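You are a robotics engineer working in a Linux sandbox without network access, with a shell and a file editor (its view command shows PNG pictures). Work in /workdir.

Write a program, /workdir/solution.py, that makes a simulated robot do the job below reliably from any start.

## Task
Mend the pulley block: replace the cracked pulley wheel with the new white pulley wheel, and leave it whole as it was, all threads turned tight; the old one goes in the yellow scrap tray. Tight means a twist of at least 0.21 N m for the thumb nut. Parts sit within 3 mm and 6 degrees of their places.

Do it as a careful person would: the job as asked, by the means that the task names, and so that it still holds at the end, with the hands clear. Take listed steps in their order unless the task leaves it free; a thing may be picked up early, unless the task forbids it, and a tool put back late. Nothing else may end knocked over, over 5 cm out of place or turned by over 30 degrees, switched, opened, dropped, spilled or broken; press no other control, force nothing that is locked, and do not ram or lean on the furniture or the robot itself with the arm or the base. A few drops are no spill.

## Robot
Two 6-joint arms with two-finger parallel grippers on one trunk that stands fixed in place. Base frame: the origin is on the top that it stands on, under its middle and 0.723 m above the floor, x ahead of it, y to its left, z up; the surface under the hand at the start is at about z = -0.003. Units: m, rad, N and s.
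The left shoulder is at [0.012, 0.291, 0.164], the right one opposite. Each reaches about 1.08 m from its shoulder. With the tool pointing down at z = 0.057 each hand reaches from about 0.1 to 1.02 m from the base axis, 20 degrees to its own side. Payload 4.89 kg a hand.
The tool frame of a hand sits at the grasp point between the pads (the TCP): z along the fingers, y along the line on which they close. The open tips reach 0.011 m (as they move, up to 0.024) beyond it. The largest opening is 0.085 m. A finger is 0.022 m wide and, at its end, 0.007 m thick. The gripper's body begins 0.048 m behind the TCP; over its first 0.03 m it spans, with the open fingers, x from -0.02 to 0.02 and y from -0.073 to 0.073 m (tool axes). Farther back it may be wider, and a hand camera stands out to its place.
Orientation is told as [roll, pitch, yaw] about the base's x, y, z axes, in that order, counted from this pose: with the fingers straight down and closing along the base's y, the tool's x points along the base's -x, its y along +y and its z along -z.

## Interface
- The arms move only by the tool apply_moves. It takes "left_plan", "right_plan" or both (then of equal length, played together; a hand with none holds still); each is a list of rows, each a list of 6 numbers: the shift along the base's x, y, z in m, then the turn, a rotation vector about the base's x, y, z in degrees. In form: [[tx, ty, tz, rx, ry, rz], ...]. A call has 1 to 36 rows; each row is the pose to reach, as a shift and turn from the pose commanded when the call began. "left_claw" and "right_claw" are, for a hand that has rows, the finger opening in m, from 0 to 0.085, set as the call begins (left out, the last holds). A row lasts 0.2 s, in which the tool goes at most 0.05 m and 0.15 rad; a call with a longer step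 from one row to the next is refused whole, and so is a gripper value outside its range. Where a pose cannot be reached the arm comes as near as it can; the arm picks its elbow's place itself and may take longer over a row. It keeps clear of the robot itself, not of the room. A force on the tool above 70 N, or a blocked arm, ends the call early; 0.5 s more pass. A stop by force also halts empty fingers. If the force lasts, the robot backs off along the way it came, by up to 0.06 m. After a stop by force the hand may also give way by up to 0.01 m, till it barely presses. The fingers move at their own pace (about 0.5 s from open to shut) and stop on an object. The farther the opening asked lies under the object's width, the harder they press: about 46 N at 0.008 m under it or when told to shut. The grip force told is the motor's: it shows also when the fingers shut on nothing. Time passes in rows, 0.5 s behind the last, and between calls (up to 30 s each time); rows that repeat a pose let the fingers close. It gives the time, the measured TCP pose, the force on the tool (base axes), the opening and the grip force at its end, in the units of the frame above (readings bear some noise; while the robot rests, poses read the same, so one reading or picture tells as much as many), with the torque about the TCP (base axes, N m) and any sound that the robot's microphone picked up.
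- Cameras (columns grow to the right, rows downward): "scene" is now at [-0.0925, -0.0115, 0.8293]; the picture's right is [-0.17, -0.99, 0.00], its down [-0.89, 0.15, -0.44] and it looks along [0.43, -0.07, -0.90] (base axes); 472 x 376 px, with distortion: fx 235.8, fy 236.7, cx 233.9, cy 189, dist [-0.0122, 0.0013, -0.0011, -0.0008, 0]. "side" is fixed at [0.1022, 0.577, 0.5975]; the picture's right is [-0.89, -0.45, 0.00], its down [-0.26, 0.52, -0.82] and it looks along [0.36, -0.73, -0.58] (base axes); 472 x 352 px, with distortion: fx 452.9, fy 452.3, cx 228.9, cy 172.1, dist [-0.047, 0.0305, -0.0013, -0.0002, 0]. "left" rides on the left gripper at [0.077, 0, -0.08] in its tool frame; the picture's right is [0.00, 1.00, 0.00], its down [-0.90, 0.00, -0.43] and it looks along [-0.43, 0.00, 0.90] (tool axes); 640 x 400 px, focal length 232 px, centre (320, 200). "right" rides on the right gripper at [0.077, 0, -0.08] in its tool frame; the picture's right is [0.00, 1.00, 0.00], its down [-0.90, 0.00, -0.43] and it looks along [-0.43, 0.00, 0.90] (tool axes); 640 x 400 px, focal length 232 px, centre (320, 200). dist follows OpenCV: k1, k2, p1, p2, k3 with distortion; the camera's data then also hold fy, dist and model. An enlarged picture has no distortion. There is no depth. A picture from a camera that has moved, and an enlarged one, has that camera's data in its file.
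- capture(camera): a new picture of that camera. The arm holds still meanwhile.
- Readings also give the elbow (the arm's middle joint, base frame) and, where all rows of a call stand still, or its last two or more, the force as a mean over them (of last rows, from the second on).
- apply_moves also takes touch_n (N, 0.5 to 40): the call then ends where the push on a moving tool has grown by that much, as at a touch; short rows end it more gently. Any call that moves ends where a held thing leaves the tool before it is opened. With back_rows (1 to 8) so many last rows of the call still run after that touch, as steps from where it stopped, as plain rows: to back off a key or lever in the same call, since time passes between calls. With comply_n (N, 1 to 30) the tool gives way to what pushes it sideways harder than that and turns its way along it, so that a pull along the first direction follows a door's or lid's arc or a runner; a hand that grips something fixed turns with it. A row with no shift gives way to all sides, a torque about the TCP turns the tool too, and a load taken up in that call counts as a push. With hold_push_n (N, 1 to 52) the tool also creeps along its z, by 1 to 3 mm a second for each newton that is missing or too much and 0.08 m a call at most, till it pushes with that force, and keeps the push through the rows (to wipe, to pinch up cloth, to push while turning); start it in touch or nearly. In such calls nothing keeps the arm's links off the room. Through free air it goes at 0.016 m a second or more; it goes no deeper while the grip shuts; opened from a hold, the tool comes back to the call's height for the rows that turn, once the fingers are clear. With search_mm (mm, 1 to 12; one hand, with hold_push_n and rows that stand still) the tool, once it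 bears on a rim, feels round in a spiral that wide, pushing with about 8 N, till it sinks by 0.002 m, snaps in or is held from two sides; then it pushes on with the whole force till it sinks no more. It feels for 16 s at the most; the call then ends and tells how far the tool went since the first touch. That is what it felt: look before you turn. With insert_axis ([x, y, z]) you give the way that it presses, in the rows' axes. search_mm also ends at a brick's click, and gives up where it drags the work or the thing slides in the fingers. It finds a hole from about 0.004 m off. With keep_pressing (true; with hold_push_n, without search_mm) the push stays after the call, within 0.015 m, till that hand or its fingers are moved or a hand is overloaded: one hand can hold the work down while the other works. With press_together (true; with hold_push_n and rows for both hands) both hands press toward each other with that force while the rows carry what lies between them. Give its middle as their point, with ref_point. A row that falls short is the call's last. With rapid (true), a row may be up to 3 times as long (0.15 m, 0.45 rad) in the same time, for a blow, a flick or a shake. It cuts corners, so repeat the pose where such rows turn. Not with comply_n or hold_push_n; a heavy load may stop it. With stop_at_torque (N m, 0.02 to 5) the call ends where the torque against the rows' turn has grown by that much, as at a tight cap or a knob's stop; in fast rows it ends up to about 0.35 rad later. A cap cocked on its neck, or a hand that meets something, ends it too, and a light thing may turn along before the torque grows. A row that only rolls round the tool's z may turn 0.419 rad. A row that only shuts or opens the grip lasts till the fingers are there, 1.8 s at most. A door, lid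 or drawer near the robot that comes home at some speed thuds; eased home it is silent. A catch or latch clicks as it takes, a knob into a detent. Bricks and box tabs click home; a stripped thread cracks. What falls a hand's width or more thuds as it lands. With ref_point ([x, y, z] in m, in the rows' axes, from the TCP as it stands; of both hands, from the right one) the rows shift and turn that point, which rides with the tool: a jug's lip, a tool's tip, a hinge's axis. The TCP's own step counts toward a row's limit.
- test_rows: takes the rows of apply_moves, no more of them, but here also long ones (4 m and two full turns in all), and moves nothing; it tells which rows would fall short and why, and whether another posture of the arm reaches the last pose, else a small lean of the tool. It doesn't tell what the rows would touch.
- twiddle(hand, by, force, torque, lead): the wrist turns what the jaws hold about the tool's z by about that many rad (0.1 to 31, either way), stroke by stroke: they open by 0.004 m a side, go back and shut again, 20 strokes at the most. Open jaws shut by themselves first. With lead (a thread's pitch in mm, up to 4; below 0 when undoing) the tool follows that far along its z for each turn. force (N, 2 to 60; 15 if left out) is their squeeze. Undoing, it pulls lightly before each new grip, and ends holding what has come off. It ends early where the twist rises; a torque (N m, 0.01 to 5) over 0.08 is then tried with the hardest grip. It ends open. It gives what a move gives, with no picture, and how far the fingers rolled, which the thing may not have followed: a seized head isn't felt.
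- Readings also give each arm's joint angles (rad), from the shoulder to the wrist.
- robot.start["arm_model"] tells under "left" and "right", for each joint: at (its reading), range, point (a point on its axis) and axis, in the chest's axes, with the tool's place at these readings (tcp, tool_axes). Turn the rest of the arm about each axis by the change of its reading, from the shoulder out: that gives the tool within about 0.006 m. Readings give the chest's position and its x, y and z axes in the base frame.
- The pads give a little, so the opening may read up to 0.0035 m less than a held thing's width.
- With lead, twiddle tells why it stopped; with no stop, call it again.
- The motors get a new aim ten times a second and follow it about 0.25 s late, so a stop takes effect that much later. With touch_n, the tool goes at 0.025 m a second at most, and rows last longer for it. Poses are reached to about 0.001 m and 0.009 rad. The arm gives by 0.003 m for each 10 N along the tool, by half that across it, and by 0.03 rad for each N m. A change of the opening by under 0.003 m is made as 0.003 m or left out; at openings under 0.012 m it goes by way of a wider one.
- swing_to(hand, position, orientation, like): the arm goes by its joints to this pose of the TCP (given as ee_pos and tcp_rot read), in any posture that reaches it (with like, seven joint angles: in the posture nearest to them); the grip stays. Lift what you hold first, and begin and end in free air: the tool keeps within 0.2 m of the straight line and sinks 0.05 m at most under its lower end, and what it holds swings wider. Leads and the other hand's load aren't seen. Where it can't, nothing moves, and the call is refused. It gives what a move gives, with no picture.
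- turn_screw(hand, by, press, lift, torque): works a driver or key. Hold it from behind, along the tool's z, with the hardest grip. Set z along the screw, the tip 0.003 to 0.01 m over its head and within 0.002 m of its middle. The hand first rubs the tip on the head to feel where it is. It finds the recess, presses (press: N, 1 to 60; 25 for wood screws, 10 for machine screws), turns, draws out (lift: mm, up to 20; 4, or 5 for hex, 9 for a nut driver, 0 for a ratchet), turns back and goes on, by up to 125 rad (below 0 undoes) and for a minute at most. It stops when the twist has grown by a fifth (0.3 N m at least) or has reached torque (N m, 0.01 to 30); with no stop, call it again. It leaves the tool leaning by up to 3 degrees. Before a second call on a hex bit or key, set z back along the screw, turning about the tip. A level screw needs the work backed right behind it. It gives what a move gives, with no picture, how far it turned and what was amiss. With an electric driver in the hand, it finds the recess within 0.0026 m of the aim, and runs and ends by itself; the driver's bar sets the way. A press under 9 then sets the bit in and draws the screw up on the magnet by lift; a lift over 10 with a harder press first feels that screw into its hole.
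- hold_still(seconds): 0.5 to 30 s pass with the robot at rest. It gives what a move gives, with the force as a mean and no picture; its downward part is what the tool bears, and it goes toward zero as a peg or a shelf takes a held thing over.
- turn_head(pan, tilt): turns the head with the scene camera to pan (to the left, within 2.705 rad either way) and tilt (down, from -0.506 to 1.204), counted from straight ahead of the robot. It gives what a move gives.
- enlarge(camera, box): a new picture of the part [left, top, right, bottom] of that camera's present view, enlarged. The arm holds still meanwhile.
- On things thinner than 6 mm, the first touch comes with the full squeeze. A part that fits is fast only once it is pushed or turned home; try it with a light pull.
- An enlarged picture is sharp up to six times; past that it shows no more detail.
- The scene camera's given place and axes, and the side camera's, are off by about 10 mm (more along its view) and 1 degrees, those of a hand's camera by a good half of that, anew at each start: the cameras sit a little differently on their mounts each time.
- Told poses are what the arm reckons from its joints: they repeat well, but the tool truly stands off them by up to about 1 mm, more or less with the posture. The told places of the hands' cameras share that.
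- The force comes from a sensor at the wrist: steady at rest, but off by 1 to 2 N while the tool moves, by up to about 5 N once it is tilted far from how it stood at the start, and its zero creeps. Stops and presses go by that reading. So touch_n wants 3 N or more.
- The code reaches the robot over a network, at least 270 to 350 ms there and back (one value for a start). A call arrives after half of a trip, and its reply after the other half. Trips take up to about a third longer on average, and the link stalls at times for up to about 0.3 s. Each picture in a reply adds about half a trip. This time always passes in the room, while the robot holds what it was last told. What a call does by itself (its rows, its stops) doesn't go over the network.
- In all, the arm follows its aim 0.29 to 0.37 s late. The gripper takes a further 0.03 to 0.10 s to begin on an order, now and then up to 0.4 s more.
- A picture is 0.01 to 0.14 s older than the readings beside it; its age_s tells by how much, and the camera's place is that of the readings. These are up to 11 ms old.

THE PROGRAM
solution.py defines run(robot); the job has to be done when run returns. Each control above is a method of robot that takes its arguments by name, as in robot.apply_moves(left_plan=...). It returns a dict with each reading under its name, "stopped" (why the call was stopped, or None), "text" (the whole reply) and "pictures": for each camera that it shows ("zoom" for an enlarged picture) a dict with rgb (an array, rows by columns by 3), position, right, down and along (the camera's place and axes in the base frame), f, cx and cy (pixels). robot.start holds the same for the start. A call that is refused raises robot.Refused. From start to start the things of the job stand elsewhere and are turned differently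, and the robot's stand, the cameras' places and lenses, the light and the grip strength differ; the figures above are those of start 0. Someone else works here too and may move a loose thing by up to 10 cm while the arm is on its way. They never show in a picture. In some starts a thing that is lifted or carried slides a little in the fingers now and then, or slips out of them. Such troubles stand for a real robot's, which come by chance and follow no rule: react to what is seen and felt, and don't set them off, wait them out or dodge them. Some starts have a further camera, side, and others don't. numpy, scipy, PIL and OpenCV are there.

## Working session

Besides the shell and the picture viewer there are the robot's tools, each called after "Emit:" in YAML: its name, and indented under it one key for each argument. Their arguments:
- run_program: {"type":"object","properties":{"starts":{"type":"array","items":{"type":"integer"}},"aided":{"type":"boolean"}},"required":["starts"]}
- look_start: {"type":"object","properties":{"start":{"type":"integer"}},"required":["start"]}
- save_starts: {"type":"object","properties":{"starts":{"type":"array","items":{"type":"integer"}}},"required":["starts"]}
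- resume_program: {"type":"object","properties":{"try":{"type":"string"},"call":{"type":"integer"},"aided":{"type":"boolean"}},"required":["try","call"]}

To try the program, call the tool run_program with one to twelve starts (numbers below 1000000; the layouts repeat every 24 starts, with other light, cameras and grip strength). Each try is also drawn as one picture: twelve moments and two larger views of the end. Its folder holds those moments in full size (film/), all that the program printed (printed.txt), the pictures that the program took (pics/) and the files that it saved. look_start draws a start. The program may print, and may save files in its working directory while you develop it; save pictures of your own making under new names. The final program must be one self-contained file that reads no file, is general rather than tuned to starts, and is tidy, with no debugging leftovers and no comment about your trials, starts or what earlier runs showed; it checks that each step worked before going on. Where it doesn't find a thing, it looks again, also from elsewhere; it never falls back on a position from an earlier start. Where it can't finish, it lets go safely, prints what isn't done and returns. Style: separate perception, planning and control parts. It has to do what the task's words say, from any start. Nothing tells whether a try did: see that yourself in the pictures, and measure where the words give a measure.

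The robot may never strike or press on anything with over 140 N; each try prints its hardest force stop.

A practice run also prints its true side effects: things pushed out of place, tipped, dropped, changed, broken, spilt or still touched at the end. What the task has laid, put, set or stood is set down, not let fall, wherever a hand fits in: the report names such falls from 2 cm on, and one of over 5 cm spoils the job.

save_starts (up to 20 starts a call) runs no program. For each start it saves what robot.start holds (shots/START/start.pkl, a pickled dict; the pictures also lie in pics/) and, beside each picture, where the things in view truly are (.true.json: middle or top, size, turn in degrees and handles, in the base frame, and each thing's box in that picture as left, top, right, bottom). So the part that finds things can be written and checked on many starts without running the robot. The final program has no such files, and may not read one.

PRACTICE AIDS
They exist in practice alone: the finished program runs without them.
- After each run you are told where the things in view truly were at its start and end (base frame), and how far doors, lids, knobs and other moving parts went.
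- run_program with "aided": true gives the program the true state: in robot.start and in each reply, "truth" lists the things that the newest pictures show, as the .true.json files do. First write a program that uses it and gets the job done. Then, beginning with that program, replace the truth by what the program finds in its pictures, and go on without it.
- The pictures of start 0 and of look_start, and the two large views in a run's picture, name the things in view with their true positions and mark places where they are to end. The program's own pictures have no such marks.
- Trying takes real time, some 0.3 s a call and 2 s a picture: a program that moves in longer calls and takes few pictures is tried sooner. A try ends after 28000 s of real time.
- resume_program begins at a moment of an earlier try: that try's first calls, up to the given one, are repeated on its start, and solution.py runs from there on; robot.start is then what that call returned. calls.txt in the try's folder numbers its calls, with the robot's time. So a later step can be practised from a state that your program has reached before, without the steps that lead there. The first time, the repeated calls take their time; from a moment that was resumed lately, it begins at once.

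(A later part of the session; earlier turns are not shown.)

View /workdir/pics/seat23.png

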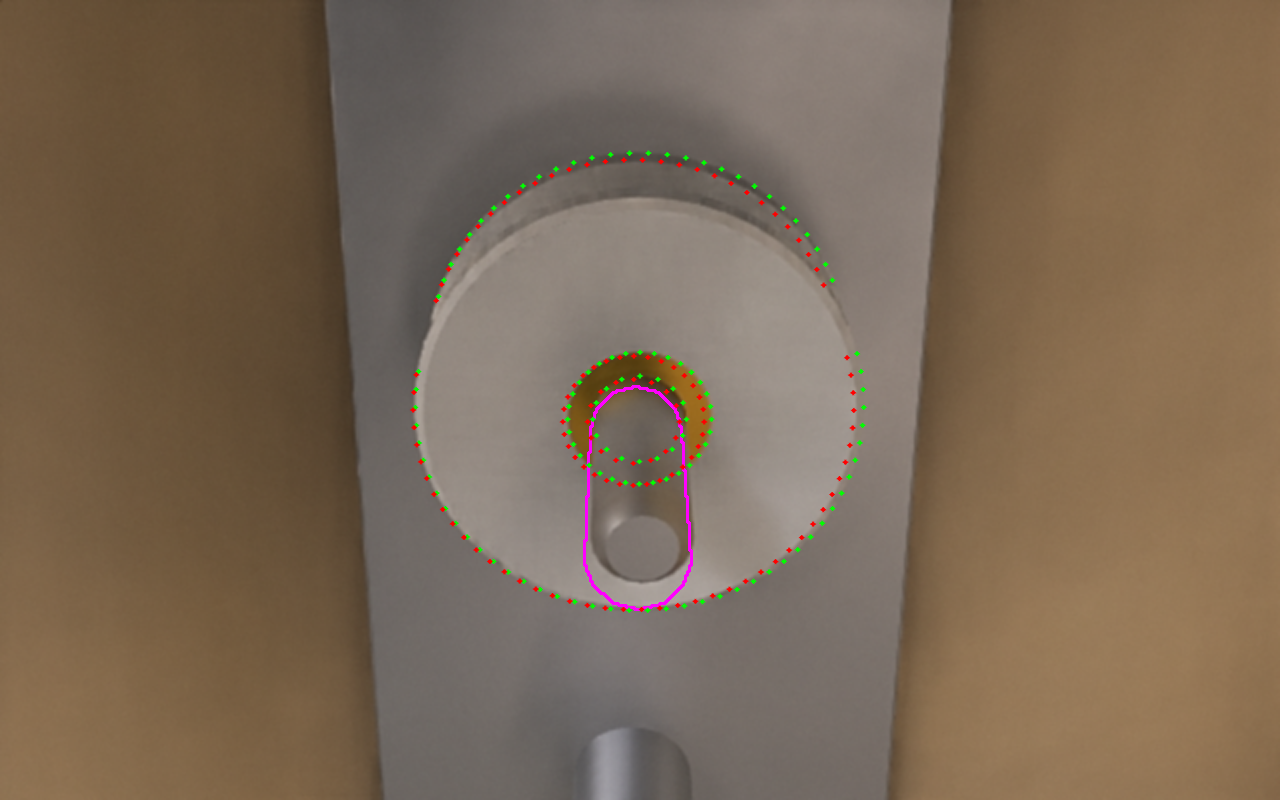

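```bash
cd /workdir && sed -n 464,640p runs/015_start14/log.txt | grep -v "^\[[0-9]* [0-9]*s\]   mv  [13] 0.0 0.0 0.0" | sed 's/stopped in row \([0-9]*\) (left hand): the \(.\{20\}\).*/STOP \1 \2/' | cut -c1-190 | head -120
```

```text
[402 666s] FAULT cracked wheel tcp -8.5 13.1 120.8 [('pulley wheel', '-118.3 -9.3 9.3', 0), ('pulley wheel', '0.7 177.3 9.3', 0), ('cracked pulley wheel', '-45.2 163.0 24.3', 90)]
[402 666s] SETBACK in scrap the cracked wheel is not in the fingers
[402 666s] STEP back_off
[406 672s] STEP take cracked wheel
[408 674s]   mv  4 -13.5 -8.0 -0.7 [-0.1, -0.0, -10.7] {'left_claw': 0.085} -> 281.9 -89.3 128.0 [0.0, 0.003, -1.579] F [0.1, 1.1, 0.5] Mz 0.03 w 0.0853 0.1 
[409 674s] best_fit brown 0.05 n1 f2 None s0.00 v0.00 
[409 674s] best_fit brown 0.05 n12 f2 None s0.00 v0.00 
[409 674s] best_fit brown 0.05 n5 f5 None s0.00 v0.00 
[409 674s] STEP search cracked wheel
[411 679s]   mv  14 29.8 -0.2 130.7 [-0.1, -0.1, 90.2] {'left_claw': 0.085} -> 311.5 -89.1 258.5 [0.0, -0.005, -0.007] F [0.3, 0.3, 0.1] Mz 0.02 w 0.0853 0.2 
[413 679s] best_fit brown 0.05 n2 f2 (452.5 -41.3 8.7 y-90.3 t0.0) s0.31 v1.00 err 7.5 3.7 -14.3 cracked pulley wheel tilt 90
[413 679s] best_fit brown 0.05 n24 f2 (454.1 -40.8 33.7 y-71.7 t90.0) s0.97 v1.00 err -0.4 1.0 0.7 cracked pulley wheel tilt 90
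[415 685s]   mv  12 131.0 51.4 -129.8 [-16.0, -22.0, -70.0] {'left_claw': 0.085} -> 443.2 -37.5 129.5 [-0.003, -0.448, -1.25] F [-0.1, 0.3, -0.2] Mz 0.04 w 0.0853 0.0 
[416 685s] best_fit brown 0.05 n3 f2 (454.1 -40.9 33.7 y-72.9 t90.0) s0.70 v1.00 err -0.5 1.2 0.7 cracked pulley wheel tilt 90
[416 685s] best_fit brown 0.05 n36 f2 (454.1 -40.9 33.7 y-72.9 t90.0) s0.70 v1.00 err -0.5 1.2 0.7 cracked pulley wheel tilt 90
[416 685s] best_fit brown 0.05 n20 f5 (450.8 -32.1 41.4 y-71.8 t89.6) s0.74 v1.00 err -3.7 9.8 8.5 cracked pulley wheel tilt 90
[417 687s]   mv  3 -0.7 0.0 0.0 [-0.1, -0.2, -1.2] {'left_claw': 0.062} -> 442.1 -37.5 129.6 [-0.004, -0.449, -1.265] F [0.5, 0.4, 0.2] Mz -0.02 w 0.0624 0.1 
[418 692s]   mv  18 0.4 0.0 -82.1 [0.0, -0.2, -0.3] {'touch_n': 4.0} -> 442.5 -37.3 47.2 [0.006, -0.45, -1.278] F [0.0, 0.6, 0.0] Mz 0.02 w 0.0624 0.0 
[419 692s] best_fit brown 0.05 n3 f2 (451.7 -35.4 33.7 y-73.4 t90.0) s0.73 v1.00 err -2.9 6.8 0.7 cracked pulley wheel tilt 90
[419 692s] best_fit brown 0.05 n36 f2 (451.7 -35.4 33.7 y-73.4 t90.0) s0.73 v1.00 err -2.9 6.8 0.7 cracked pulley wheel tilt 90
[419 692s] best_fit brown 0.05 n20 f5 (453.0 -35.5 38.8 y-70.3 t89.9) s0.79 v1.00 err -1.5 6.1 5.8 cracked pulley wheel tilt 90
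[419 692s] SETBACK in take the cracked wheel has moved
[419 692s] STEP back_off
[422 698s]   mv  8 0.0 0.0 81.4 [0.0, 0.0, 0.0] {} -> 442.3 -37.6 128.5 [0.006, -0.45, -1.278] F [0.2, 0.2, -0.8] Mz -0.02 w 0.0743 0.1 
[423 700s] STEP take cracked wheel
[425 701s]   mv  3 -2.1 5.7 0.3 [-0.1, 0.3, -0.3] {'left_claw': 0.085} -> 440.0 -32.3 129.4 [-0.004, -0.447, -1.274] F [0.1, 0.2, -0.5] Mz 0.01 w 0.0853 0.1 
[426 701s] best_fit brown 0.05 n3 f2 (454.3 -41.5 33.7 y-72.2 t90.0) s0.42 v1.00 err -0.2 0.4 0.7 cracked pulley wheel tilt 90
[426 701s] best_fit brown 0.05 n36 f2 (429.5 -60.2 33.7 y105.4 t90.0) s0.50 v1.00 err -5.9 -12.6 0.7 cracked pulley wheel tilt 90
[426 701s] best_fit brown 0.05 n20 f5 (433.9 -55.6 78.9 y111.4 t90.7) s0.78 v0.44 err -1.8 -7.0 45.8 cracked pulley wheel tilt 90
[426 701s] STEP search cracked wheel
[428 706s]   mv  12 -128.3 -57.2 129.3 [16.5, 21.8, 71.5] {'left_claw': 0.085} -> 311.9 -89.5 258.5 [0.0, -0.004, -0.009] F [0.6, 0.6, 0.0] Mz 0.0 w 0.0853 0.0 
[430 706s] best_fit brown 0.05 n2 f2 (453.8 -42.3 8.7 y-90.3 t0.0) s0.28 v1.00 err 8.8 2.7 -14.3 cracked pulley wheel tilt 90
[430 706s] best_fit brown 0.05 n24 f2 (454.7 -41.0 33.7 y-71.7 t90.0) s0.97 v1.00 err 0.2 0.9 0.7 cracked pulley wheel tilt 90
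[432 711s]   mv  12 131.2 51.7 -129.8 [-16.1, -22.0, -70.0] {'left_claw': 0.085} -> 443.1 -37.8 128.3 [-0.002, -0.447, -1.252] F [0.3, 0.3, 0.1] Mz 0.01 w 0.0853 0.1 
[433 711s] best_fit brown 0.05 n3 f2 (454.0 -40.8 33.7 y-72.7 t90.0) s0.70 v1.00 err -0.6 1.2 0.7 cracked pulley wheel tilt 90
[433 711s] best_fit brown 0.05 n36 f2 (454.0 -40.8 33.7 y-72.7 t90.0) s0.70 v1.00 err -0.6 1.2 0.7 cracked pulley wheel tilt 90
[433 711s] best_fit brown 0.05 n20 f5 (450.6 -31.9 41.7 y-71.7 t89.6) s0.77 v1.00 err -3.9 10.0 8.8 cracked pulley wheel tilt 90
[434 714s]   mv  3 -0.6 0.3 0.0 [-0.1, -0.2, -0.9] {'left_claw': 0.062} -> 442.2 -37.6 128.5 [0.007, -0.448, -1.272] F [0.4, 0.3, 0.1] Mz -0.01 w 0.0624 0.1 
[435 718s]   mv  18 0.3 0.1 -81.0 [-0.2, 0.3, 0.1] {'touch_n': 4.0} -> 443.0 -37.6 47.3 [-0.005, -0.455, -1.267] F [0.4, 0.4, 0.0] Mz 0.0 w 0.0624 0.1 
[436 718s] best_fit brown 0.05 n3 f2 (453.5 -38.5 33.7 y-69.5 t90.0) s0.56 v1.00 err -0.9 3.0 0.7 cracked pulley wheel tilt 90
[436 718s] best_fit brown 0.05 n36 f2 (441.9 -67.7 33.7 y104.3 t90.0) s0.66 v1.00 err 6.6 -20.3 0.7 cracked pulley wheel tilt 90
[436 718s] best_fit brown 0.05 n20 f5 (443.7 -66.6 23.7 y108.8 t89.5) s0.91 v1.00 err 8.1 -18.4 -9.2 cracked pulley wheel tilt 90
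[436 718s] SETBACK in take the cracked wheel has moved
[436 718s] STEP back_off
[439 725s]   mv  8 0.0 0.0 81.3 [0.0, 0.0, 0.0] {} -> 442.6 -37.5 128.6 [-0.005, -0.455, -1.267] F [0.7, 0.7, -0.4] Mz -0.05 w 0.0743 0.1 
[440 726s] STEP take cracked wheel
[442 728s]   mv  3 8.5 -19.6 0.2 [0.4, -0.2, 1.3] {'left_claw': 0.085} -> 450.8 -57.1 129.1 [-0.001, -0.447, -1.248] F [0.5, 0.6, -0.3] Mz -0.02 w 0.0853 0.0 
[443 728s] best_fit brown 0.05 n3 f2 (440.6 -66.5 23.7 y101.1 t89.5) s0.44 v1.00 err 5.4 -19.6 -9.2 cracked pulley wheel tilt 90
[443 728s] best_fit brown 0.05 n36 f2 (446.8 -20.9 23.7 y-77.8 t90.0) s0.61 v0.52 err -8.0 21.9 -9.3 cracked pulley wheel tilt 90
[443 728s] best_fit brown 0.05 n20 f5 (445.2 -74.8 1.6 y106.7 t93.9) s0.89 v1.00 err -4.3 19.0 -17.1 pulley wheel tilt 0
[443 728s] STEP search cracked wheel
[445 733s]   mv  12 -139.1 -32.4 129.6 [16.1, 22.1, 70.0] {'left_claw': 0.085} -> 312.2 -89.5 258.8 [0.004, -0.002, -0.005] F [0.6, 0.6, 0.0] Mz 0.02 w 0.0853 0.0 
[447 733s] best_fit brown 0.05 n2 f2 (455.0 -41.0 8.7 y-90.3 t0.0) s0.28 v1.00 err 10.0 4.0 -14.3 cracked pulley wheel tilt 90
[447 733s] best_fit brown 0.05 n24 f2 (454.6 -40.9 33.7 y-71.8 t90.0) s0.97 v1.00 err 0.1 1.0 0.7 cracked pulley wheel tilt 90
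[449 738s]   mv  12 130.8 51.8 -130.1 [-16.3, -22.0, -70.3] {'left_claw': 0.085} -> 443.2 -37.8 128.9 [-0.005, -0.451, -1.251] F [0.2, 0.4, -0.5] Mz -0.01 w 0.0853 0.0 
[450 738s] best_fit brown 0.05 n3 f2 (454.4 -41.2 33.7 y-72.5 t90.0) s0.61 v1.00 err -0.2 0.8 0.7 cracked pulley wheel tilt 90
[450 738s] best_fit brown 0.05 n36 f2 (454.4 -41.2 33.7 y-72.5 t90.0) s0.61 v1.00 err -0.2 0.8 0.7 cracked pulley wheel tilt 90
[450 738s] best_fit brown 0.05 n20 f5 (450.7 -32.0 41.6 y-71.7 t89.5) s0.74 v1.00 err -3.7 9.9 8.7 cracked pulley wheel tilt 90
[451 741s]   mv  3 -0.4 -0.1 0.0 [0.1, -0.2, -0.7] {'left_claw': 0.062} -> 443.0 -37.8 128.9 [0.003, -0.452, -1.264] F [0.1, 0.4, -0.5] Mz 0.01 w 0.0624 0.0 
[452 745s]   mv  18 -0.2 -0.1 -81.4 [0.1, 0.2, -0.2] {'touch_n': 4.0} -> 442.4 -37.5 47.3 [0.003, -0.452, -1.264] F [0.1, 0.4, 0.1] Mz 0.01 w 0.0624 0.1 
[453 745s] best_fit brown 0.05 n3 f2 (451.2 -34.3 33.7 y-72.9 t90.0) s0.68 v1.00 err -3.4 7.7 0.7 cracked pulley wheel tilt 90
[453 745s] best_fit brown 0.05 n36 f2 (451.2 -34.3 33.7 y-72.9 t90.0) s0.68 v1.00 err -3.4 7.7 0.7 cracked pulley wheel tilt 90
[453 745s] best_fit brown 0.05 n20 f5 (452.0 -34.9 35.9 y-71.3 t90.4) s0.85 v1.00 err -2.5 6.9 2.9 cracked pulley wheel tilt 90
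[453 745s] SETBACK in take the cracked wheel has moved
[453 745s] STEP back_off
[456 752s]   mv  8 0.0 0.0 81.2 [0.0, 0.0, 0.0] {} -> 442.2 -37.3 128.0 [-0.005, -0.45, -1.267] F [-0.1, 0.6, -0.6] Mz -0.01 w 0.0743 0.0 
[457 753s] STEP take cracked wheel
[459 755s]   mv  3 -1.8 5.6 0.7 [0.1, -0.2, 1.4] {'left_claw': 0.085} -> 440.4 -32.2 128.9 [0.007, -0.443, -1.246] F [0.5, 0.7, -0.2] Mz -0.03 w 0.0853 0.1 
[460 755s] best_fit brown 0.05 n2 f2 (453.4 -38.5 35.9 y-72.2 t90.4) s0.64 v1.00 err -1.1 3.4 2.9 cracked pulley wheel tilt 90
[460 755s] best_fit brown 0.05 n24 f2 (453.4 -38.5 35.8 y-72.2 t90.0) s0.69 v1.00 err -1.1 3.4 2.8 cracked pulley wheel tilt 90
[460 755s] best_fit brown 0.05 n15 f5 (452.5 -40.7 35.0 y-75.3 t86.1) s0.85 v1.00 err -2.2 1.7 2.7 cracked pulley wheel tilt 90
[461 758s]   mv  3 0.7 -4.6 0.0 [-0.5, 0.2, -4.1] {'left_claw': 0.062} -> 441.6 -36.6 129.2 [-0.005, -0.452, -1.311] F [0.1, 0.7, -0.1] Mz -0.01 w 0.0624 0.0 
[462 762s]   mv  17 -0.5 -0.2 -79.7 [0.2, -0.2, -0.1] {'touch_n': 4.0} -> 440.6 -36.8 49.0 [0.002, -0.454, -1.314] F [0.1, 0.6, 0.1] Mz 0.02 w 0.0624 0.0 
[463 762s] best_fit brown 0.05 n3 f2 (450.0 -33.3 35.0 y-74.2 t86.1) s0.66 v1.00 err -4.6 9.0 2.7 cracked pulley wheel tilt 90
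[463 762s] best_fit brown 0.05 n36 f2 (433.0 -40.7 35.1 y107.8 t90.0) s0.81 v1.00 err -2.5 7.4 2.1 cracked pulley wheel tilt 90
[463 762s] best_fit brown 0.05 n20 f5 (454.1 -39.0 35.2 y-68.9 t91.7) s0.90 v1.00 err -0.2 2.4 1.9 cracked pulley wheel tilt 90
[464 764s]   mv  3 2.2 1.8 0.0 [0.2, 0.2, -0.1] {} -> 442.7 -34.9 49.0 [0.002, -0.454, -1.314] F [0.1, 0.7, -0.5] Mz 0.0 w 0.0624 0.0 
[466 768s]   mv  5 0.0 0.0 10.0 [0.0, 0.0, 0.0] {} -> 442.4 -34.9 59.0 [0.003, -0.447, -1.316] F [0.1, 1.1, -0.8] Mz -0.02 w 0.02 40.8 
[467 770s]   mv  7 0.0 0.0 69.7 [0.0, 0.0, 0.0] {} -> 442.7 -35.2 129.0 [0.003, -0.447, -1.316] F [0.3, 0.3, -0.9] Mz -0.04 w 0.02 41.0 
[467 770s] STEP scrap cracked wheel
[468 770s] best_fit brown 0.05 n6 f3 (450.8 -34.5 119.8 y-57.1 t88.9) s0.82 v0.34 err -4.0 8.9 7.0 cracked pulley wheel tilt 90
[468 770s] best_fit brown 0.05 n30 f4 (451.6 -35.4 119.0 y-37.8 t88.9) s0.81 v0.34 err -3.2 7.8 6.2 cracked pulley wheel tilt 90
[468 770s] find_held (-2.0 8.0 -8.9 y-6.1 t86.5)
[468 770s] SETBACK in scrap the cracked wheel sits askew in the fingers
[468 770s] STEP back_off
[470 774s] STEP park cracked wheel
[471 774s] best_fit brown 0.05 n6 f3 (450.6 -34.4 120.0 y-57.5 t89.1) s0.78 v0.36 err -4.3 9.1 7.2 cracked pulley wheel tilt 90
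[471 774s] best_fit brown 0.05 n30 f4 (452.5 -35.9 118.9 y-18.6 t90.5) s0.86 v0.33 err -2.3 6.9 5.8 cracked pulley wheel tilt 90
[471 774s] find_held (-2.0 8.0 -8.9 y-6.1 t86.5)
[473 778s]   mv  8 -73.4 -9.6 -0.3 [23.9, 28.8, -20.2] {} -> 369.6 -43.9 128.7 [-0.45, 0.031, -1.581] F [-0.8, 0.7, -0.7] Mz 0.05 w 0.02 41.3 
[474 778s] is_bare True
[475 778s] best_fit brown 0.05 n6 f3 (375.4 -41.2 111.6 y-88.8 t61.1) s0.70 v0.48 err 4.7 3.6 4.5 cracked pulley wheel tilt 64
[475 778s] best_fit brown 0.05 n30 f4 (374.3 -42.4 115.0 y-68.4 t62.8) s1.00 v0.33 err 3.4 3.5 7.6 cracked pulley wheel tilt 64
[475 778s] find_held (-0.8 10.2 -10.5 y23.4 t88.7)
[476 784s]   mv  17 -2.0 -3.1 -75.2 [19.9, 1.5, -16.0] {'touch_n': 4.0} -> 368.0 -47.7 53.3 [-0.534, 0.37, -1.883] F [0.0, -0.3, 0.1] Mz -0.02 w 0.02 40.6 
[477 786s]   mv  11 -0.4 0.7 -15.8 [-0.1, -0.1, 0.1] {'touch_n': 4.0} -> 367.9 -47.9 50.9 [-0.534, 0.37, -1.883] F [0.2, 0.1, 0.3] Mz 0.03 w 0.02 40.5 ["STOP 4 force on the tool ch
[478 786s] best_fit brown 0.05 n6 f3 (379.6 -41.1 39.3 y-87.8 t67.8) s0.57 v0.42 err 10.5 -0.8 8.1 cracked pulley wheel tilt 61
[478 786s] best_fit brown 0.05 n30 f4 (379.8 -41.8 40.8 y-112.0 t66.8) s0.66 v0.40 err 10.7 -1.2 9.8 cracked pulley wheel tilt 61
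[478 786s] find_held (-0.8 10.2 -10.5 y23.4 t88.7)
[478 786s] SETBACK in park the cracked wheel found no footing
[478 786s] STEP back_off
[480 790s]   mv  7 0.0 0.0 77.8 [0.0, 0.0, 0.0] {} -> 367.7 -47.4 128.5 [-0.534, 0.37, -1.883] F [-0.4, 0.4, -1.0] Mz -0.03 w 0.02 40.6 
[480 790s] STEP park cracked wheel
[481 790s] best_fit brown 0.05 n6 f3 (374.2 -42.9 117.4 y-96.0 t61.0) s0.74 v0.36 err 5.4 -1.4 10.2 cracked pulley wheel tilt 61
[481 790s] best_fit brown 0.05 n30 f4 (374.3 -42.9 117.5 y-75.6 t61.2) s0.74 v0.36 err 5.6 -1.4 10.3 cracked pulley wheel tilt 61
[481 790s] find_held (-0.8 10.2 -10.5 y23.4 t88.7)
[483 794s]   mv  6 0.5 5.0 0.2 [-21.9, -1.3, 16.5] {} -> 367.8 -42.5 129.5 [-0.45, -0.007, -1.574] F [-0.5, -0.1, -0.8] Mz -0.01 w 0.02 40.8 
[484 794s] is_bare False
[485 794s]   test left hand would fall short: row 12, 13 (row 12: the arm would meet the other arm; short by 0.006 m and 0.035 rad; no clear posture reaches the last pose from he
[486 794s]   test left hand would fall short: row 12, 13 (row 12: the arm would meet the other arm; short by 0.006 m and 0.035 rad; no clear posture reaches the last pose from he
[488 798s]   mv  6 -0.3 -143.9 -0.8 [0.2, -0.0, -0.1] {} -> 367.6 -186.5 128.1 [-0.45, -0.002, -1.578] F [-0.4, 0.3, -0.3] Mz 0.02 w 0.02 40.8 
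[489 798s] is_bare False
[490 798s]   test left hand would fall short: row 12, 13 (row 12: the arm would meet the other arm; short by 0.004 m and 0.035 rad; no clear posture reaches the last pose from he
[491 798s]   test left hand would fall short: row 12, 13 (row 12: the arm would meet the other arm; short by 0.003 m and 0.035 rad; no clear posture reaches the last pose from he
[492 798s]   test left hand would fall short: row 13 (row 13: the arm would meet the other arm; short by 0.058 m and 0.0 rad; no clear posture reaches the last pose from here; it
[493 798s]   test left hand would fall short: row 13 (row 13: the arm would meet the other arm; short by 0.058 m and 0.0 rad; no clear posture reaches the last pose from here; it
[495 805s]   mv  14 -136.1 -54.3 0.6 [-0.1, -0.1, 90.1] {} -> 231.8 -241.2 128.4 [-0.454, -0.002, -0.003] F [0.3, 0.6, -0.9] Mz -0.02 w 0.02 40.8 
[496 805s] is_bare True
[497 805s] best_fit brown 0.05 n6 f3 (232.1 -237.3 110.3 y24.3 t62.7) s0.73 v0.41 err -1.5 2.8 2.9 cracked pulley wheel tilt 64
[497 805s] best_fit brown 0.05 n30 f4 (231.8 -236.0 112.1 y27.6 t62.6) s0.88 v0.40 err -1.6 4.1 4.7 cracked pulley wheel tilt 64
```

```bash
cd /workdir && sed -n 860,920p runs/015_start14/log.txt | grep -v "^\[[0-9]* [0-9]*s\]   mv  [13] 0.0 0.0 0.0" | sed 's/stopped in row \([0-9]*\) (left hand): the \(.\{20\}\).*/STOP \1 \2/' | cut -c1-190
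```

```text
[737 1203s] best_fit blue 0.05 n24 f2 (91.3 1.1 24.7 y11.2 t90.0) s0.89 v1.00 err -0.7 0.3 0.7 pulley wheel tilt 90
[738 1203s]   test left hand would fall short: row 13 (row 13: the arm would meet the robot's body; short by 0.023 m and 0.0 rad; no clear posture reaches the last pose from here;
[739 1203s]   test left hand would fall short: row 13 (row 13: the arm would meet the robot's body; short by 0.029 m and 0.0 rad; no clear posture reaches the last pose from here;
[740 1203s]   test left hand would fall short: row 13 (row 13: the arm would meet the robot's body; short by 0.042 m and 0.0 rad; no clear posture reaches the last pose from here)
[741 1203s]   test left hand would fall short: row 13 (row 13: the arm would meet the robot's body; short by 0.042 m and 0.0 rad; no clear posture reaches the last pose from here)
[742 1203s]   test left hand would fall short: row 13 (row 13: the arm would meet the robot's body; short by 0.029 m and 0.0 rad; no clear posture reaches the last pose from here;
[743 1203s]   test left hand would fall short: row 13 (row 13: the arm would meet the robot's body; short by 0.023 m and 0.0 rad; no clear posture reaches the last pose from here;
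[745 1217s]   mv  34 -231.5 -18.2 -129.7 [-46.2, -56.6, -245.7] {'left_claw': 0.085} -> 100.0 -6.8 128.9 [0.005, -0.447, -2.949] F [-0.4, 0.3, -0.8] Mz 0.01 w 0.0853 0.1 
[746 1217s] best_fit blue 0.05 n2 f2 (93.4 1.6 24.7 y11.2 t90.0) s0.55 v1.00 err 1.4 0.8 0.7 pulley wheel tilt 90
[746 1217s] best_fit blue 0.05 n24 f2 (93.4 1.6 24.7 y11.2 t90.0) s0.55 v1.00 err 1.4 0.8 0.7 pulley wheel tilt 90
[746 1217s] best_fit blue 0.05 n15 f5 (98.1 2.7 36.2 y9.3 t90.1) s0.80 v1.00 err 5.7 1.9 12.2 pulley wheel tilt 90
[747 1219s]   mv  3 6.3 0.7 0.0 [0.2, 0.2, -1.8] {'left_claw': 0.062} -> 106.8 -6.0 129.2 [0.004, -0.45, -2.979] F [-0.9, 0.2, -0.6] Mz 0.01 w 0.062 0.0 
[748 1224s]   mv  17 -0.5 -0.1 -79.2 [0.2, 0.0, -0.1] {'touch_n': 4.0} -> 105.8 -6.5 50.3 [-0.007, -0.449, -2.976] F [-0.8, 0.3, -0.3] Mz 0.03 w 0.062 0.1 
[749 1224s] best_fit blue 0.05 n3 f2 (93.0 -3.0 36.2 y21.2 t90.1) s0.43 v1.00 err 2.6 -3.3 12.2 pulley wheel tilt 90
[749 1224s] best_fit blue 0.05 n36 f2 (100.8 4.5 36.2 y5.1 t90.0) s0.56 v1.00 err 7.7 3.6 12.2 pulley wheel tilt 90
[749 1224s] best_fit blue 0.05 n20 f5 (98.4 2.5 30.9 y9.2 t90.6) s0.73 v1.00 err 6.0 1.7 6.8 pulley wheel tilt 90
[750 1226s]   mv  3 0.8 0.3 0.0 [-0.4, -0.0, 0.0] {} -> 106.9 -6.5 49.2 [0.003, -0.45, -2.979] F [-0.6, 0.4, -0.5] Mz 0.03 w 0.062 0.1 
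[752 1230s]   mv  5 0.0 0.0 10.0 [0.0, 0.0, 0.0] {} -> 107.0 -6.5 59.5 [0.003, -0.45, -2.979] F [-1.1, 0.0, -1.6] Mz -0.01 w 0.02 40.9 
[753 1232s]   mv  7 0.0 0.0 69.2 [0.0, 0.0, 0.0] {} -> 106.7 -6.4 129.1 [0.003, -0.45, -2.979] F [-0.5, 0.6, -1.1] Mz 0.02 w 0.02 41.4 
[753 1232s] STEP mount wheel
[754 1232s] best_fit blue 0.05 n6 f3 (98.2 -0.9 115.4 y171.6 t93.9) s0.77 v0.48 err 11.2 -1.4 11.7 pulley wheel tilt 90
[754 1232s] best_fit blue 0.05 n30 f4 (96.8 3.2 110.7 y150.4 t89.4) s0.88 v0.39 err 8.2 2.3 7.8 pulley wheel tilt 90
[754 1232s] find_held (1.2 -6.4 -15.8 y8.7 t90.1)
[754 1232s] SETBACK in mount the wheel sits askew in the fingers
[754 1232s] STEP back_off
[756 1236s] STEP park wheel
[757 1236s] best_fit blue 0.05 n6 f3 (98.3 -1.0 116.0 y172.0 t94.0) s0.75 v0.44 err 11.3 -1.5 12.3 pulley wheel tilt 90
[757 1236s] best_fit blue 0.05 n30 f4 (110.6 3.2 120.9 y-177.8 t87.3) s0.86 v0.34 err 22.4 2.4 18.4 pulley wheel tilt 90
[757 1236s] find_held (1.2 -6.4 -15.8 y8.7 t90.1)
[759 1241s]   mv  14 354.6 -36.6 -0.3 [6.7, -41.7, 82.8] {} -> 461.6 -42.7 128.8 [0.443, 0.068, -1.565] F [1.1, 0.0, -0.7] Mz 0.02 w 0.02 40.9 
[760 1241s] is_bare True
[761 1241s] best_fit blue 0.05 n6 f3 (461.0 -41.0 105.9 y-87.2 t64.8) s0.88 v0.38 err -4.9 2.8 9.2 pulley wheel tilt 65
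[761 1241s] best_fit blue 0.05 n30 f4 (461.0 -41.0 105.9 y-88.1 t64.9) s0.88 v0.38 err -4.9 2.8 9.2 pulley wheel tilt 65
[761 1241s] find_held (0.4 -10.1 -20.4 y-0.1 t90.1)
[762 1246s]   mv  14 0.9 0.1 -64.8 [-3.9, -0.7, 8.1] {'touch_n': 4.0} -> 462.2 -42.6 63.9 [0.447, -0.003, -1.427] F [1.2, -0.1, -0.5] Mz 0.02 w 0.02 40.5 
[763 1248s]   mv  11 0.3 -0.0 -15.9 [0.2, -0.1, 0.2] {'touch_n': 4.0} -> 462.4 -42.8 62.5 [0.447, -0.003, -1.427] F [1.5, -0.1, 0.5] Mz 0.03 w 0.02 41.0 ["STOP 4 force on the tool ch
[764 1248s] best_fit blue 0.05 n6 f3 (461.5 -42.6 39.8 y-82.0 t64.6) s0.88 v0.39 err -5.5 3.6 9.1 pulley wheel tilt 65
[764 1248s] best_fit blue 0.05 n30 f4 (461.5 -42.6 39.8 y-82.5 t64.6) s0.92 v0.38 err -5.5 3.6 9.1 pulley wheel tilt 65
[764 1248s] find_held (0.1 -10.2 -20.2 y-0.8 t90.1)
[764 1248s] SETBACK in park the wheel found no footing
[764 1248s] STEP back_off
[766 1252s]   mv  7 0.0 0.0 66.2 [0.0, 0.0, 0.0] {} -> 462.5 -42.2 128.3 [0.447, -0.001, -1.427] F [1.4, 0.0, -0.7] Mz 0.01 w 0.02 40.8 
[766 1252s] STEP park wheel
[767 1252s] best_fit blue 0.05 n6 f3 (461.6 -42.3 105.5 y-82.6 t64.6) s0.88 v0.39 err -5.4 3.0 9.8 pulley wheel tilt 65
[767 1252s] best_fit blue 0.05 n30 f4 (461.7 -42.3 105.5 y-82.3 t64.6) s0.92 v0.38 err -5.4 3.0 9.8 pulley wheel tilt 65
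[767 1252s] find_held (0.2 -10.2 -20.1 y-0.6 t90.1)
[769 1256s]   mv  4 0.2 0.8 0.4 [-0.0, -0.2, -8.6] {} -> 462.1 -41.8 129.1 [0.452, -0.002, -1.569] F [1.7, 0.0, -1.2] Mz 0.01 w 0.02 40.3 
[770 1256s] is_bare True
[771 1256s] best_fit blue 0.05 n6 f3 (461.5 -41.7 106.7 y-89.9 t64.2) s0.92 v0.39 err -4.5 4.4 10.1 pulley wheel tilt 64
[771 1256s] find_held (0.2 -9.9 -19.8 y0.2 t90.1)
[772 1261s]   mv  15 0.5 0.4 -65.8 [0.3, 0.1, -1.1] {'touch_n': 4.0} -> 462.7 -41.9 63.2 [0.452, -0.002, -1.595] F [0.9, -0.1, -0.5] Mz 0.02 w 0.02 40.8 
[773 1262s]   mv  11 -0.1 0.5 -15.9 [0.3, 0.1, 0.4] {'touch_n': 4.0} -> 462.8 -41.9 62.6 [0.452, -0.002, -1.595] F [0.9, 0.0, 0.5] Mz 0.02 w 0.02 40.7 ["STOP 4 force on the tool ch
[774 1262s] best_fit blue 0.05 n6 f3 (462.3 -41.3 39.5 y-91.8 t64.3) s0.92 v0.38 err -4.7 4.4 8.8 pulley wheel tilt 64
[774 1262s] find_held (0.1 -10.2 -20.3 y-0.5 t90.1)
[774 1262s] SETBACK in park the wheel found no footing
[774 1262s] STEP back_off
```

```bash
cd /workdir && sed -n 453,600p runs/015_start20/log.txt | grep -v "   mv  " | cut -c1-150
```

```text
[396 742s] SETBACK in mount the left thumb nut is not in the fingers
[396 742s] STEP back_off
[400 749s] STEP take left thumb nut
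[403 752s] best_fit red 0.028 n1 f2 None s0.00 v0.00 
[403 752s] best_fit red 0.028 n13 f2 None s0.00 v0.00 
[403 752s] best_fit red 0.028 n5 f5 None s0.00 v0.00 
[403 752s] STEP search left thumb nut
[407 756s] best_fit red 0.028 n1 f2 None s0.00 v0.00 
[407 756s] best_fit red 0.028 n13 f2 None s0.00 v0.00 
[407 756s] best_fit red 0.028 n5 f5 None s0.00 v0.00 
[408 756s] best_fit red 0.028 n2 f2 (353.7 84.3 -0.9 y-84.8 t0.0) s0.27 v1.00 err -1.3 -0.7 -4.4 thumb nut tilt 90
[408 756s] best_fit red 0.028 n26 f2 (346.5 84.8 13.1 y89.7 t90.0) s0.88 v1.00 err 0.0 -0.3 1.1 thumb nut tilt 90
[411 765s] best_fit red 0.028 n2 f2 (346.9 85.3 13.1 y89.9 t90.0) s1.00 v1.00 err 0.4 0.2 1.1 thumb nut tilt 90
[414 772s] best_fit red 0.028 n2 f2 (347.1 85.1 13.1 y89.6 t90.0) s0.99 v1.00 err 0.6 0.0 1.1 thumb nut tilt 90
[418 780s] STEP mount left thumb nut
[419 780s] best_fit red 0.028 n6 f3 (346.1 84.5 100.2 y179.7 t89.8) s1.00 v0.67 err -0.4 0.5 0.2 thumb nut tilt 90
[419 780s] find_held (9.4 -0.2 -18.8 y0.2 t90.0)
[419 780s] SETBACK in mount the left thumb nut sits askew in the fingers
[419 780s] STEP back_off
[421 784s] STEP park left thumb nut
[422 784s] best_fit red 0.028 n6 f3 (346.1 84.5 100.1 y179.7 t89.8) s1.00 v0.68 err -0.4 0.5 0.2 thumb nut tilt 90
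[422 784s] find_held (9.3 -0.2 -18.8 y0.3 t90.0)
[425 789s] is_bare True
[426 789s] best_fit red 0.028 n6 f3 (426.5 33.3 100.1 y-84.4 t38.2) s1.00 v0.68 err -0.0 -0.4 -0.2 thumb nut tilt 39
[426 789s] find_held (9.5 -0.2 -19.0 y0.2 t90.0)
[429 798s] best_fit red 0.028 n6 f3 (427.7 32.1 4.2 y-84.4 t38.2) s1.00 v0.67 err 0.2 0.3 0.9 thumb nut tilt 39
[429 798s] find_held (9.5 -0.3 -18.9 y0.2 t90.0)
[433 805s] best_fit red 0.028 n2 f2 (426.3 39.2 -4.6 y-84.3 t0.0) s0.38 v1.00 err -0.7 1.2 -6.1 thumb nut tilt 42
[433 805s] best_fit red 0.028 n26 f2 (426.2 51.7 9.4 y2.3 t90.0) s0.43 v1.00 err -0.5 5.2 -0.6 thumb nut tilt 42
[433 805s] best_fit red 0.028 n15 f5 (425.8 48.1 6.4 y5.8 t58.1) s0.74 v1.00 err -0.5 2.9 0.9 thumb nut tilt 42
[433 805s] SETBACK in park the left thumb nut does not lie flat
[433 805s] STEP back_off
[437 811s] STEP take left thumb nut
[440 818s] best_fit red 0.028 n2 f2 (426.7 45.9 -5.5 y5.8 t0.0) s0.35 v1.00 err -0.3 7.9 -7.0 thumb nut tilt 42
[440 818s] best_fit red 0.028 n26 f2 (420.1 33.8 8.5 y148.1 t90.0) s0.42 v1.00 err -2.4 3.0 -1.5 thumb nut tilt 42
[440 818s] best_fit red 0.028 n15 f5 (427.3 32.8 3.6 y5.9 t41.7) s1.00 v1.00 err -0.3 0.5 -0.0 thumb nut tilt 42
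[443 825s] best_fit red 0.028 n3 f2 (427.5 33.4 3.6 y6.0 t41.7) s0.78 v1.00 err -0.1 1.0 -0.0 thumb nut tilt 42
[443 825s] best_fit red 0.028 n39 f2 (432.5 45.0 8.3 y-58.6 t90.0) s0.55 v1.00 err -1.8 2.5 -1.7 thumb nut tilt 42
[443 825s] best_fit red 0.028 n20 f5 (427.5 33.0 3.9 y6.9 t42.2) s0.81 v1.00 err -0.0 0.7 0.1 thumb nut tilt 42
[447 834s] STEP mount left thumb nut
[448 834s] best_fit red 0.028 n6 f3 (427.9 31.5 97.8 y95.7 t41.8) s0.73 v0.73 err -0.6 -0.9 0.2 thumb nut tilt 42
[448 834s] best_fit red 0.028 n30 f4 (424.9 68.4 85.2 y95.5 t34.6) s0.76 v0.95 err -3.5 35.2 -11.8 thumb nut tilt 42
[448 834s] find_held (-9.6 -0.2 -19.7 y0.2 t67.4)
[448 834s] SETBACK in mount the left thumb nut sits askew in the fingers
[448 834s] STEP back_off
[450 838s] STEP park left thumb nut
[451 838s] best_fit red 0.028 n6 f3 (427.9 31.6 97.8 y95.6 t41.8) s0.73 v0.73 err -0.6 -0.8 0.1 thumb nut tilt 42
[451 838s] best_fit red 0.028 n30 f4 (425.0 68.5 85.0 y95.7 t35.9) s0.76 v0.96 err -3.6 35.4 -12.1 thumb nut tilt 42
[451 838s] find_held (-9.6 -0.2 -19.7 y0.2 t67.4)
[454 845s] is_bare True
[455 845s] best_fit red 0.028 n6 f3 (437.4 -75.8 97.0 y-84.3 t41.5) s0.69 v0.72 err -1.1 1.5 0.4 thumb nut tilt 42
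[455 845s] best_fit red 0.028 n30 f4 (437.6 -77.3 96.4 y-83.4 t43.0) s0.76 v0.74 err -0.8 -0.0 -0.4 thumb nut tilt 42
[455 845s] find_held (-9.6 -0.2 -19.7 y0.2 t67.4)
[458 854s] best_fit red 0.028 n6 f3 (436.8 -74.9 4.8 y-84.9 t41.5) s0.76 v0.73 err -0.7 1.5 0.2 thumb nut tilt 42
[458 854s] best_fit red 0.028 n30 f4 (436.9 -77.6 3.7 y-84.9 t43.7) s0.82 v0.73 err -0.6 -1.4 -1.1 thumb nut tilt 42
[458 854s] find_held (-9.6 -0.2 -19.7 y0.2 t67.4)
[462 860s] best_fit red 0.028 n2 f2 (437.4 -89.8 -4.6 y-85.0 t0.0) s0.35 v1.00 err -0.6 -7.8 -6.1 thumb nut tilt 42
[462 860s] best_fit red 0.028 n26 f2 (437.1 -75.0 9.4 y1.7 t90.0) s0.40 v1.00 err -0.6 -1.5 -0.6 thumb nut tilt 42
[462 860s] best_fit red 0.028 n15 f5 (436.8 -78.5 0.9 y11.4 t68.6) s0.71 v1.00 err -0.6 -4.4 -6.0 thumb nut tilt 42
[462 860s] SETBACK in park the left thumb nut does not lie flat
[462 860s] STEP back_off
[466 867s] STEP take left thumb nut
[469 873s] best_fit red 0.028 n3 f2 (437.8 -68.9 0.9 y3.0 t68.6) s0.71 v1.00 err -0.8 5.2 -6.0 thumb nut tilt 42
[469 873s] best_fit red 0.028 n39 f2 (434.1 -66.3 2.0 y13.3 t90.0) s0.37 v1.00 err -2.0 7.4 -8.0 thumb nut tilt 42
[469 873s] best_fit red 0.028 n20 f5 (437.1 -78.0 3.5 y11.6 t37.4) s0.99 v1.00 err -0.5 -1.1 0.3 thumb nut tilt 42
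[472 881s] best_fit red 0.028 n3 f2 (439.4 -71.0 3.5 y-10.2 t37.4) s0.58 v0.65 err -0.2 6.0 0.3 thumb nut tilt 42
[472 881s] best_fit red 0.028 n39 f2 (438.7 -61.8 9.1 y-14.3 t90.0) s0.62 v0.78 err -1.4 12.0 -0.9 thumb nut tilt 42
[472 881s] best_fit red 0.028 n20 f5 (436.9 -72.0 8.0 y15.7 t60.1) s0.92 v0.71 err -0.6 2.6 2.2 thumb nut tilt 42
[472 881s] SETBACK in take the left thumb nut has moved
[472 881s] STEP back_off
[476 889s] STEP take left thumb nut
[479 891s] best_fit red 0.028 n2 f2 (437.2 -80.9 -4.0 y15.7 t0.0) s0.71 v1.00 err -0.8 1.1 -5.5 thumb nut tilt 42
[479 891s] best_fit red 0.028 n26 f2 (443.6 -73.0 10.0 y-30.7 t90.0) s0.50 v1.00 err 1.3 1.7 0.0 thumb nut tilt 42
[479 891s] best_fit red 0.028 n15 f5 (436.9 -77.0 4.0 y18.1 t41.4) s1.00 v1.00 err -0.7 -0.6 0.4 thumb nut tilt 42
[482 898s] best_fit red 0.028 n3 f2 (436.4 -71.4 -5.2 y18.1 t0.0) s0.48 v0.72 err -1.6 10.6 -6.7 thumb nut tilt 42
[482 898s] best_fit red 0.028 n39 f2 (438.6 -62.3 8.8 y-13.9 t90.0) s0.65 v0.78 err -1.4 11.5 -1.2 thumb nut tilt 42
[482 898s] best_fit red 0.028 n20 f5 (437.2 -72.8 7.4 y19.3 t58.3) s0.97 v0.71 err -0.4 2.0 1.9 thumb nut tilt 42
[482 898s] SETBACK in take the left thumb nut has moved
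[482 898s] STEP back_off
[486 906s] STEP take left thumb nut
[489 908s] best_fit red 0.028 n3 f2 (437.4 -80.6 -4.4 y19.3 t0.0) s0.73 v1.00 err -0.6 1.4 -5.9 thumb nut tilt 42
[489 908s] best_fit red 0.028 n39 f2 (435.7 -71.9 9.6 y9.5 t90.0) s0.49 v1.00 err -0.9 1.8 -0.4 thumb nut tilt 42
[489 908s] best_fit red 0.028 n20 f5 (437.0 -76.9 3.9 y19.9 t41.8) s1.00 v1.00 err -0.6 -0.5 0.2 thumb nut tilt 42
[492 916s] best_fit red 0.028 n3 f2 (437.7 -71.1 3.9 y12.2 t41.8) s0.48 v0.70 err -0.6 5.3 0.2 thumb nut tilt 42
[492 916s] best_fit red 0.028 n39 f2 (438.9 -61.8 8.6 y-17.0 t90.0) s0.54 v0.78 err -1.5 12.1 -1.4 thumb nut tilt 42
[492 916s] best_fit red 0.028 n20 f5 (438.6 -72.8 8.4 y-7.4 t60.4) s0.91 v0.74 err 0.2 1.8 2.6 thumb nut tilt 42
[492 916s] SETBACK in take the left thumb nut has moved
```

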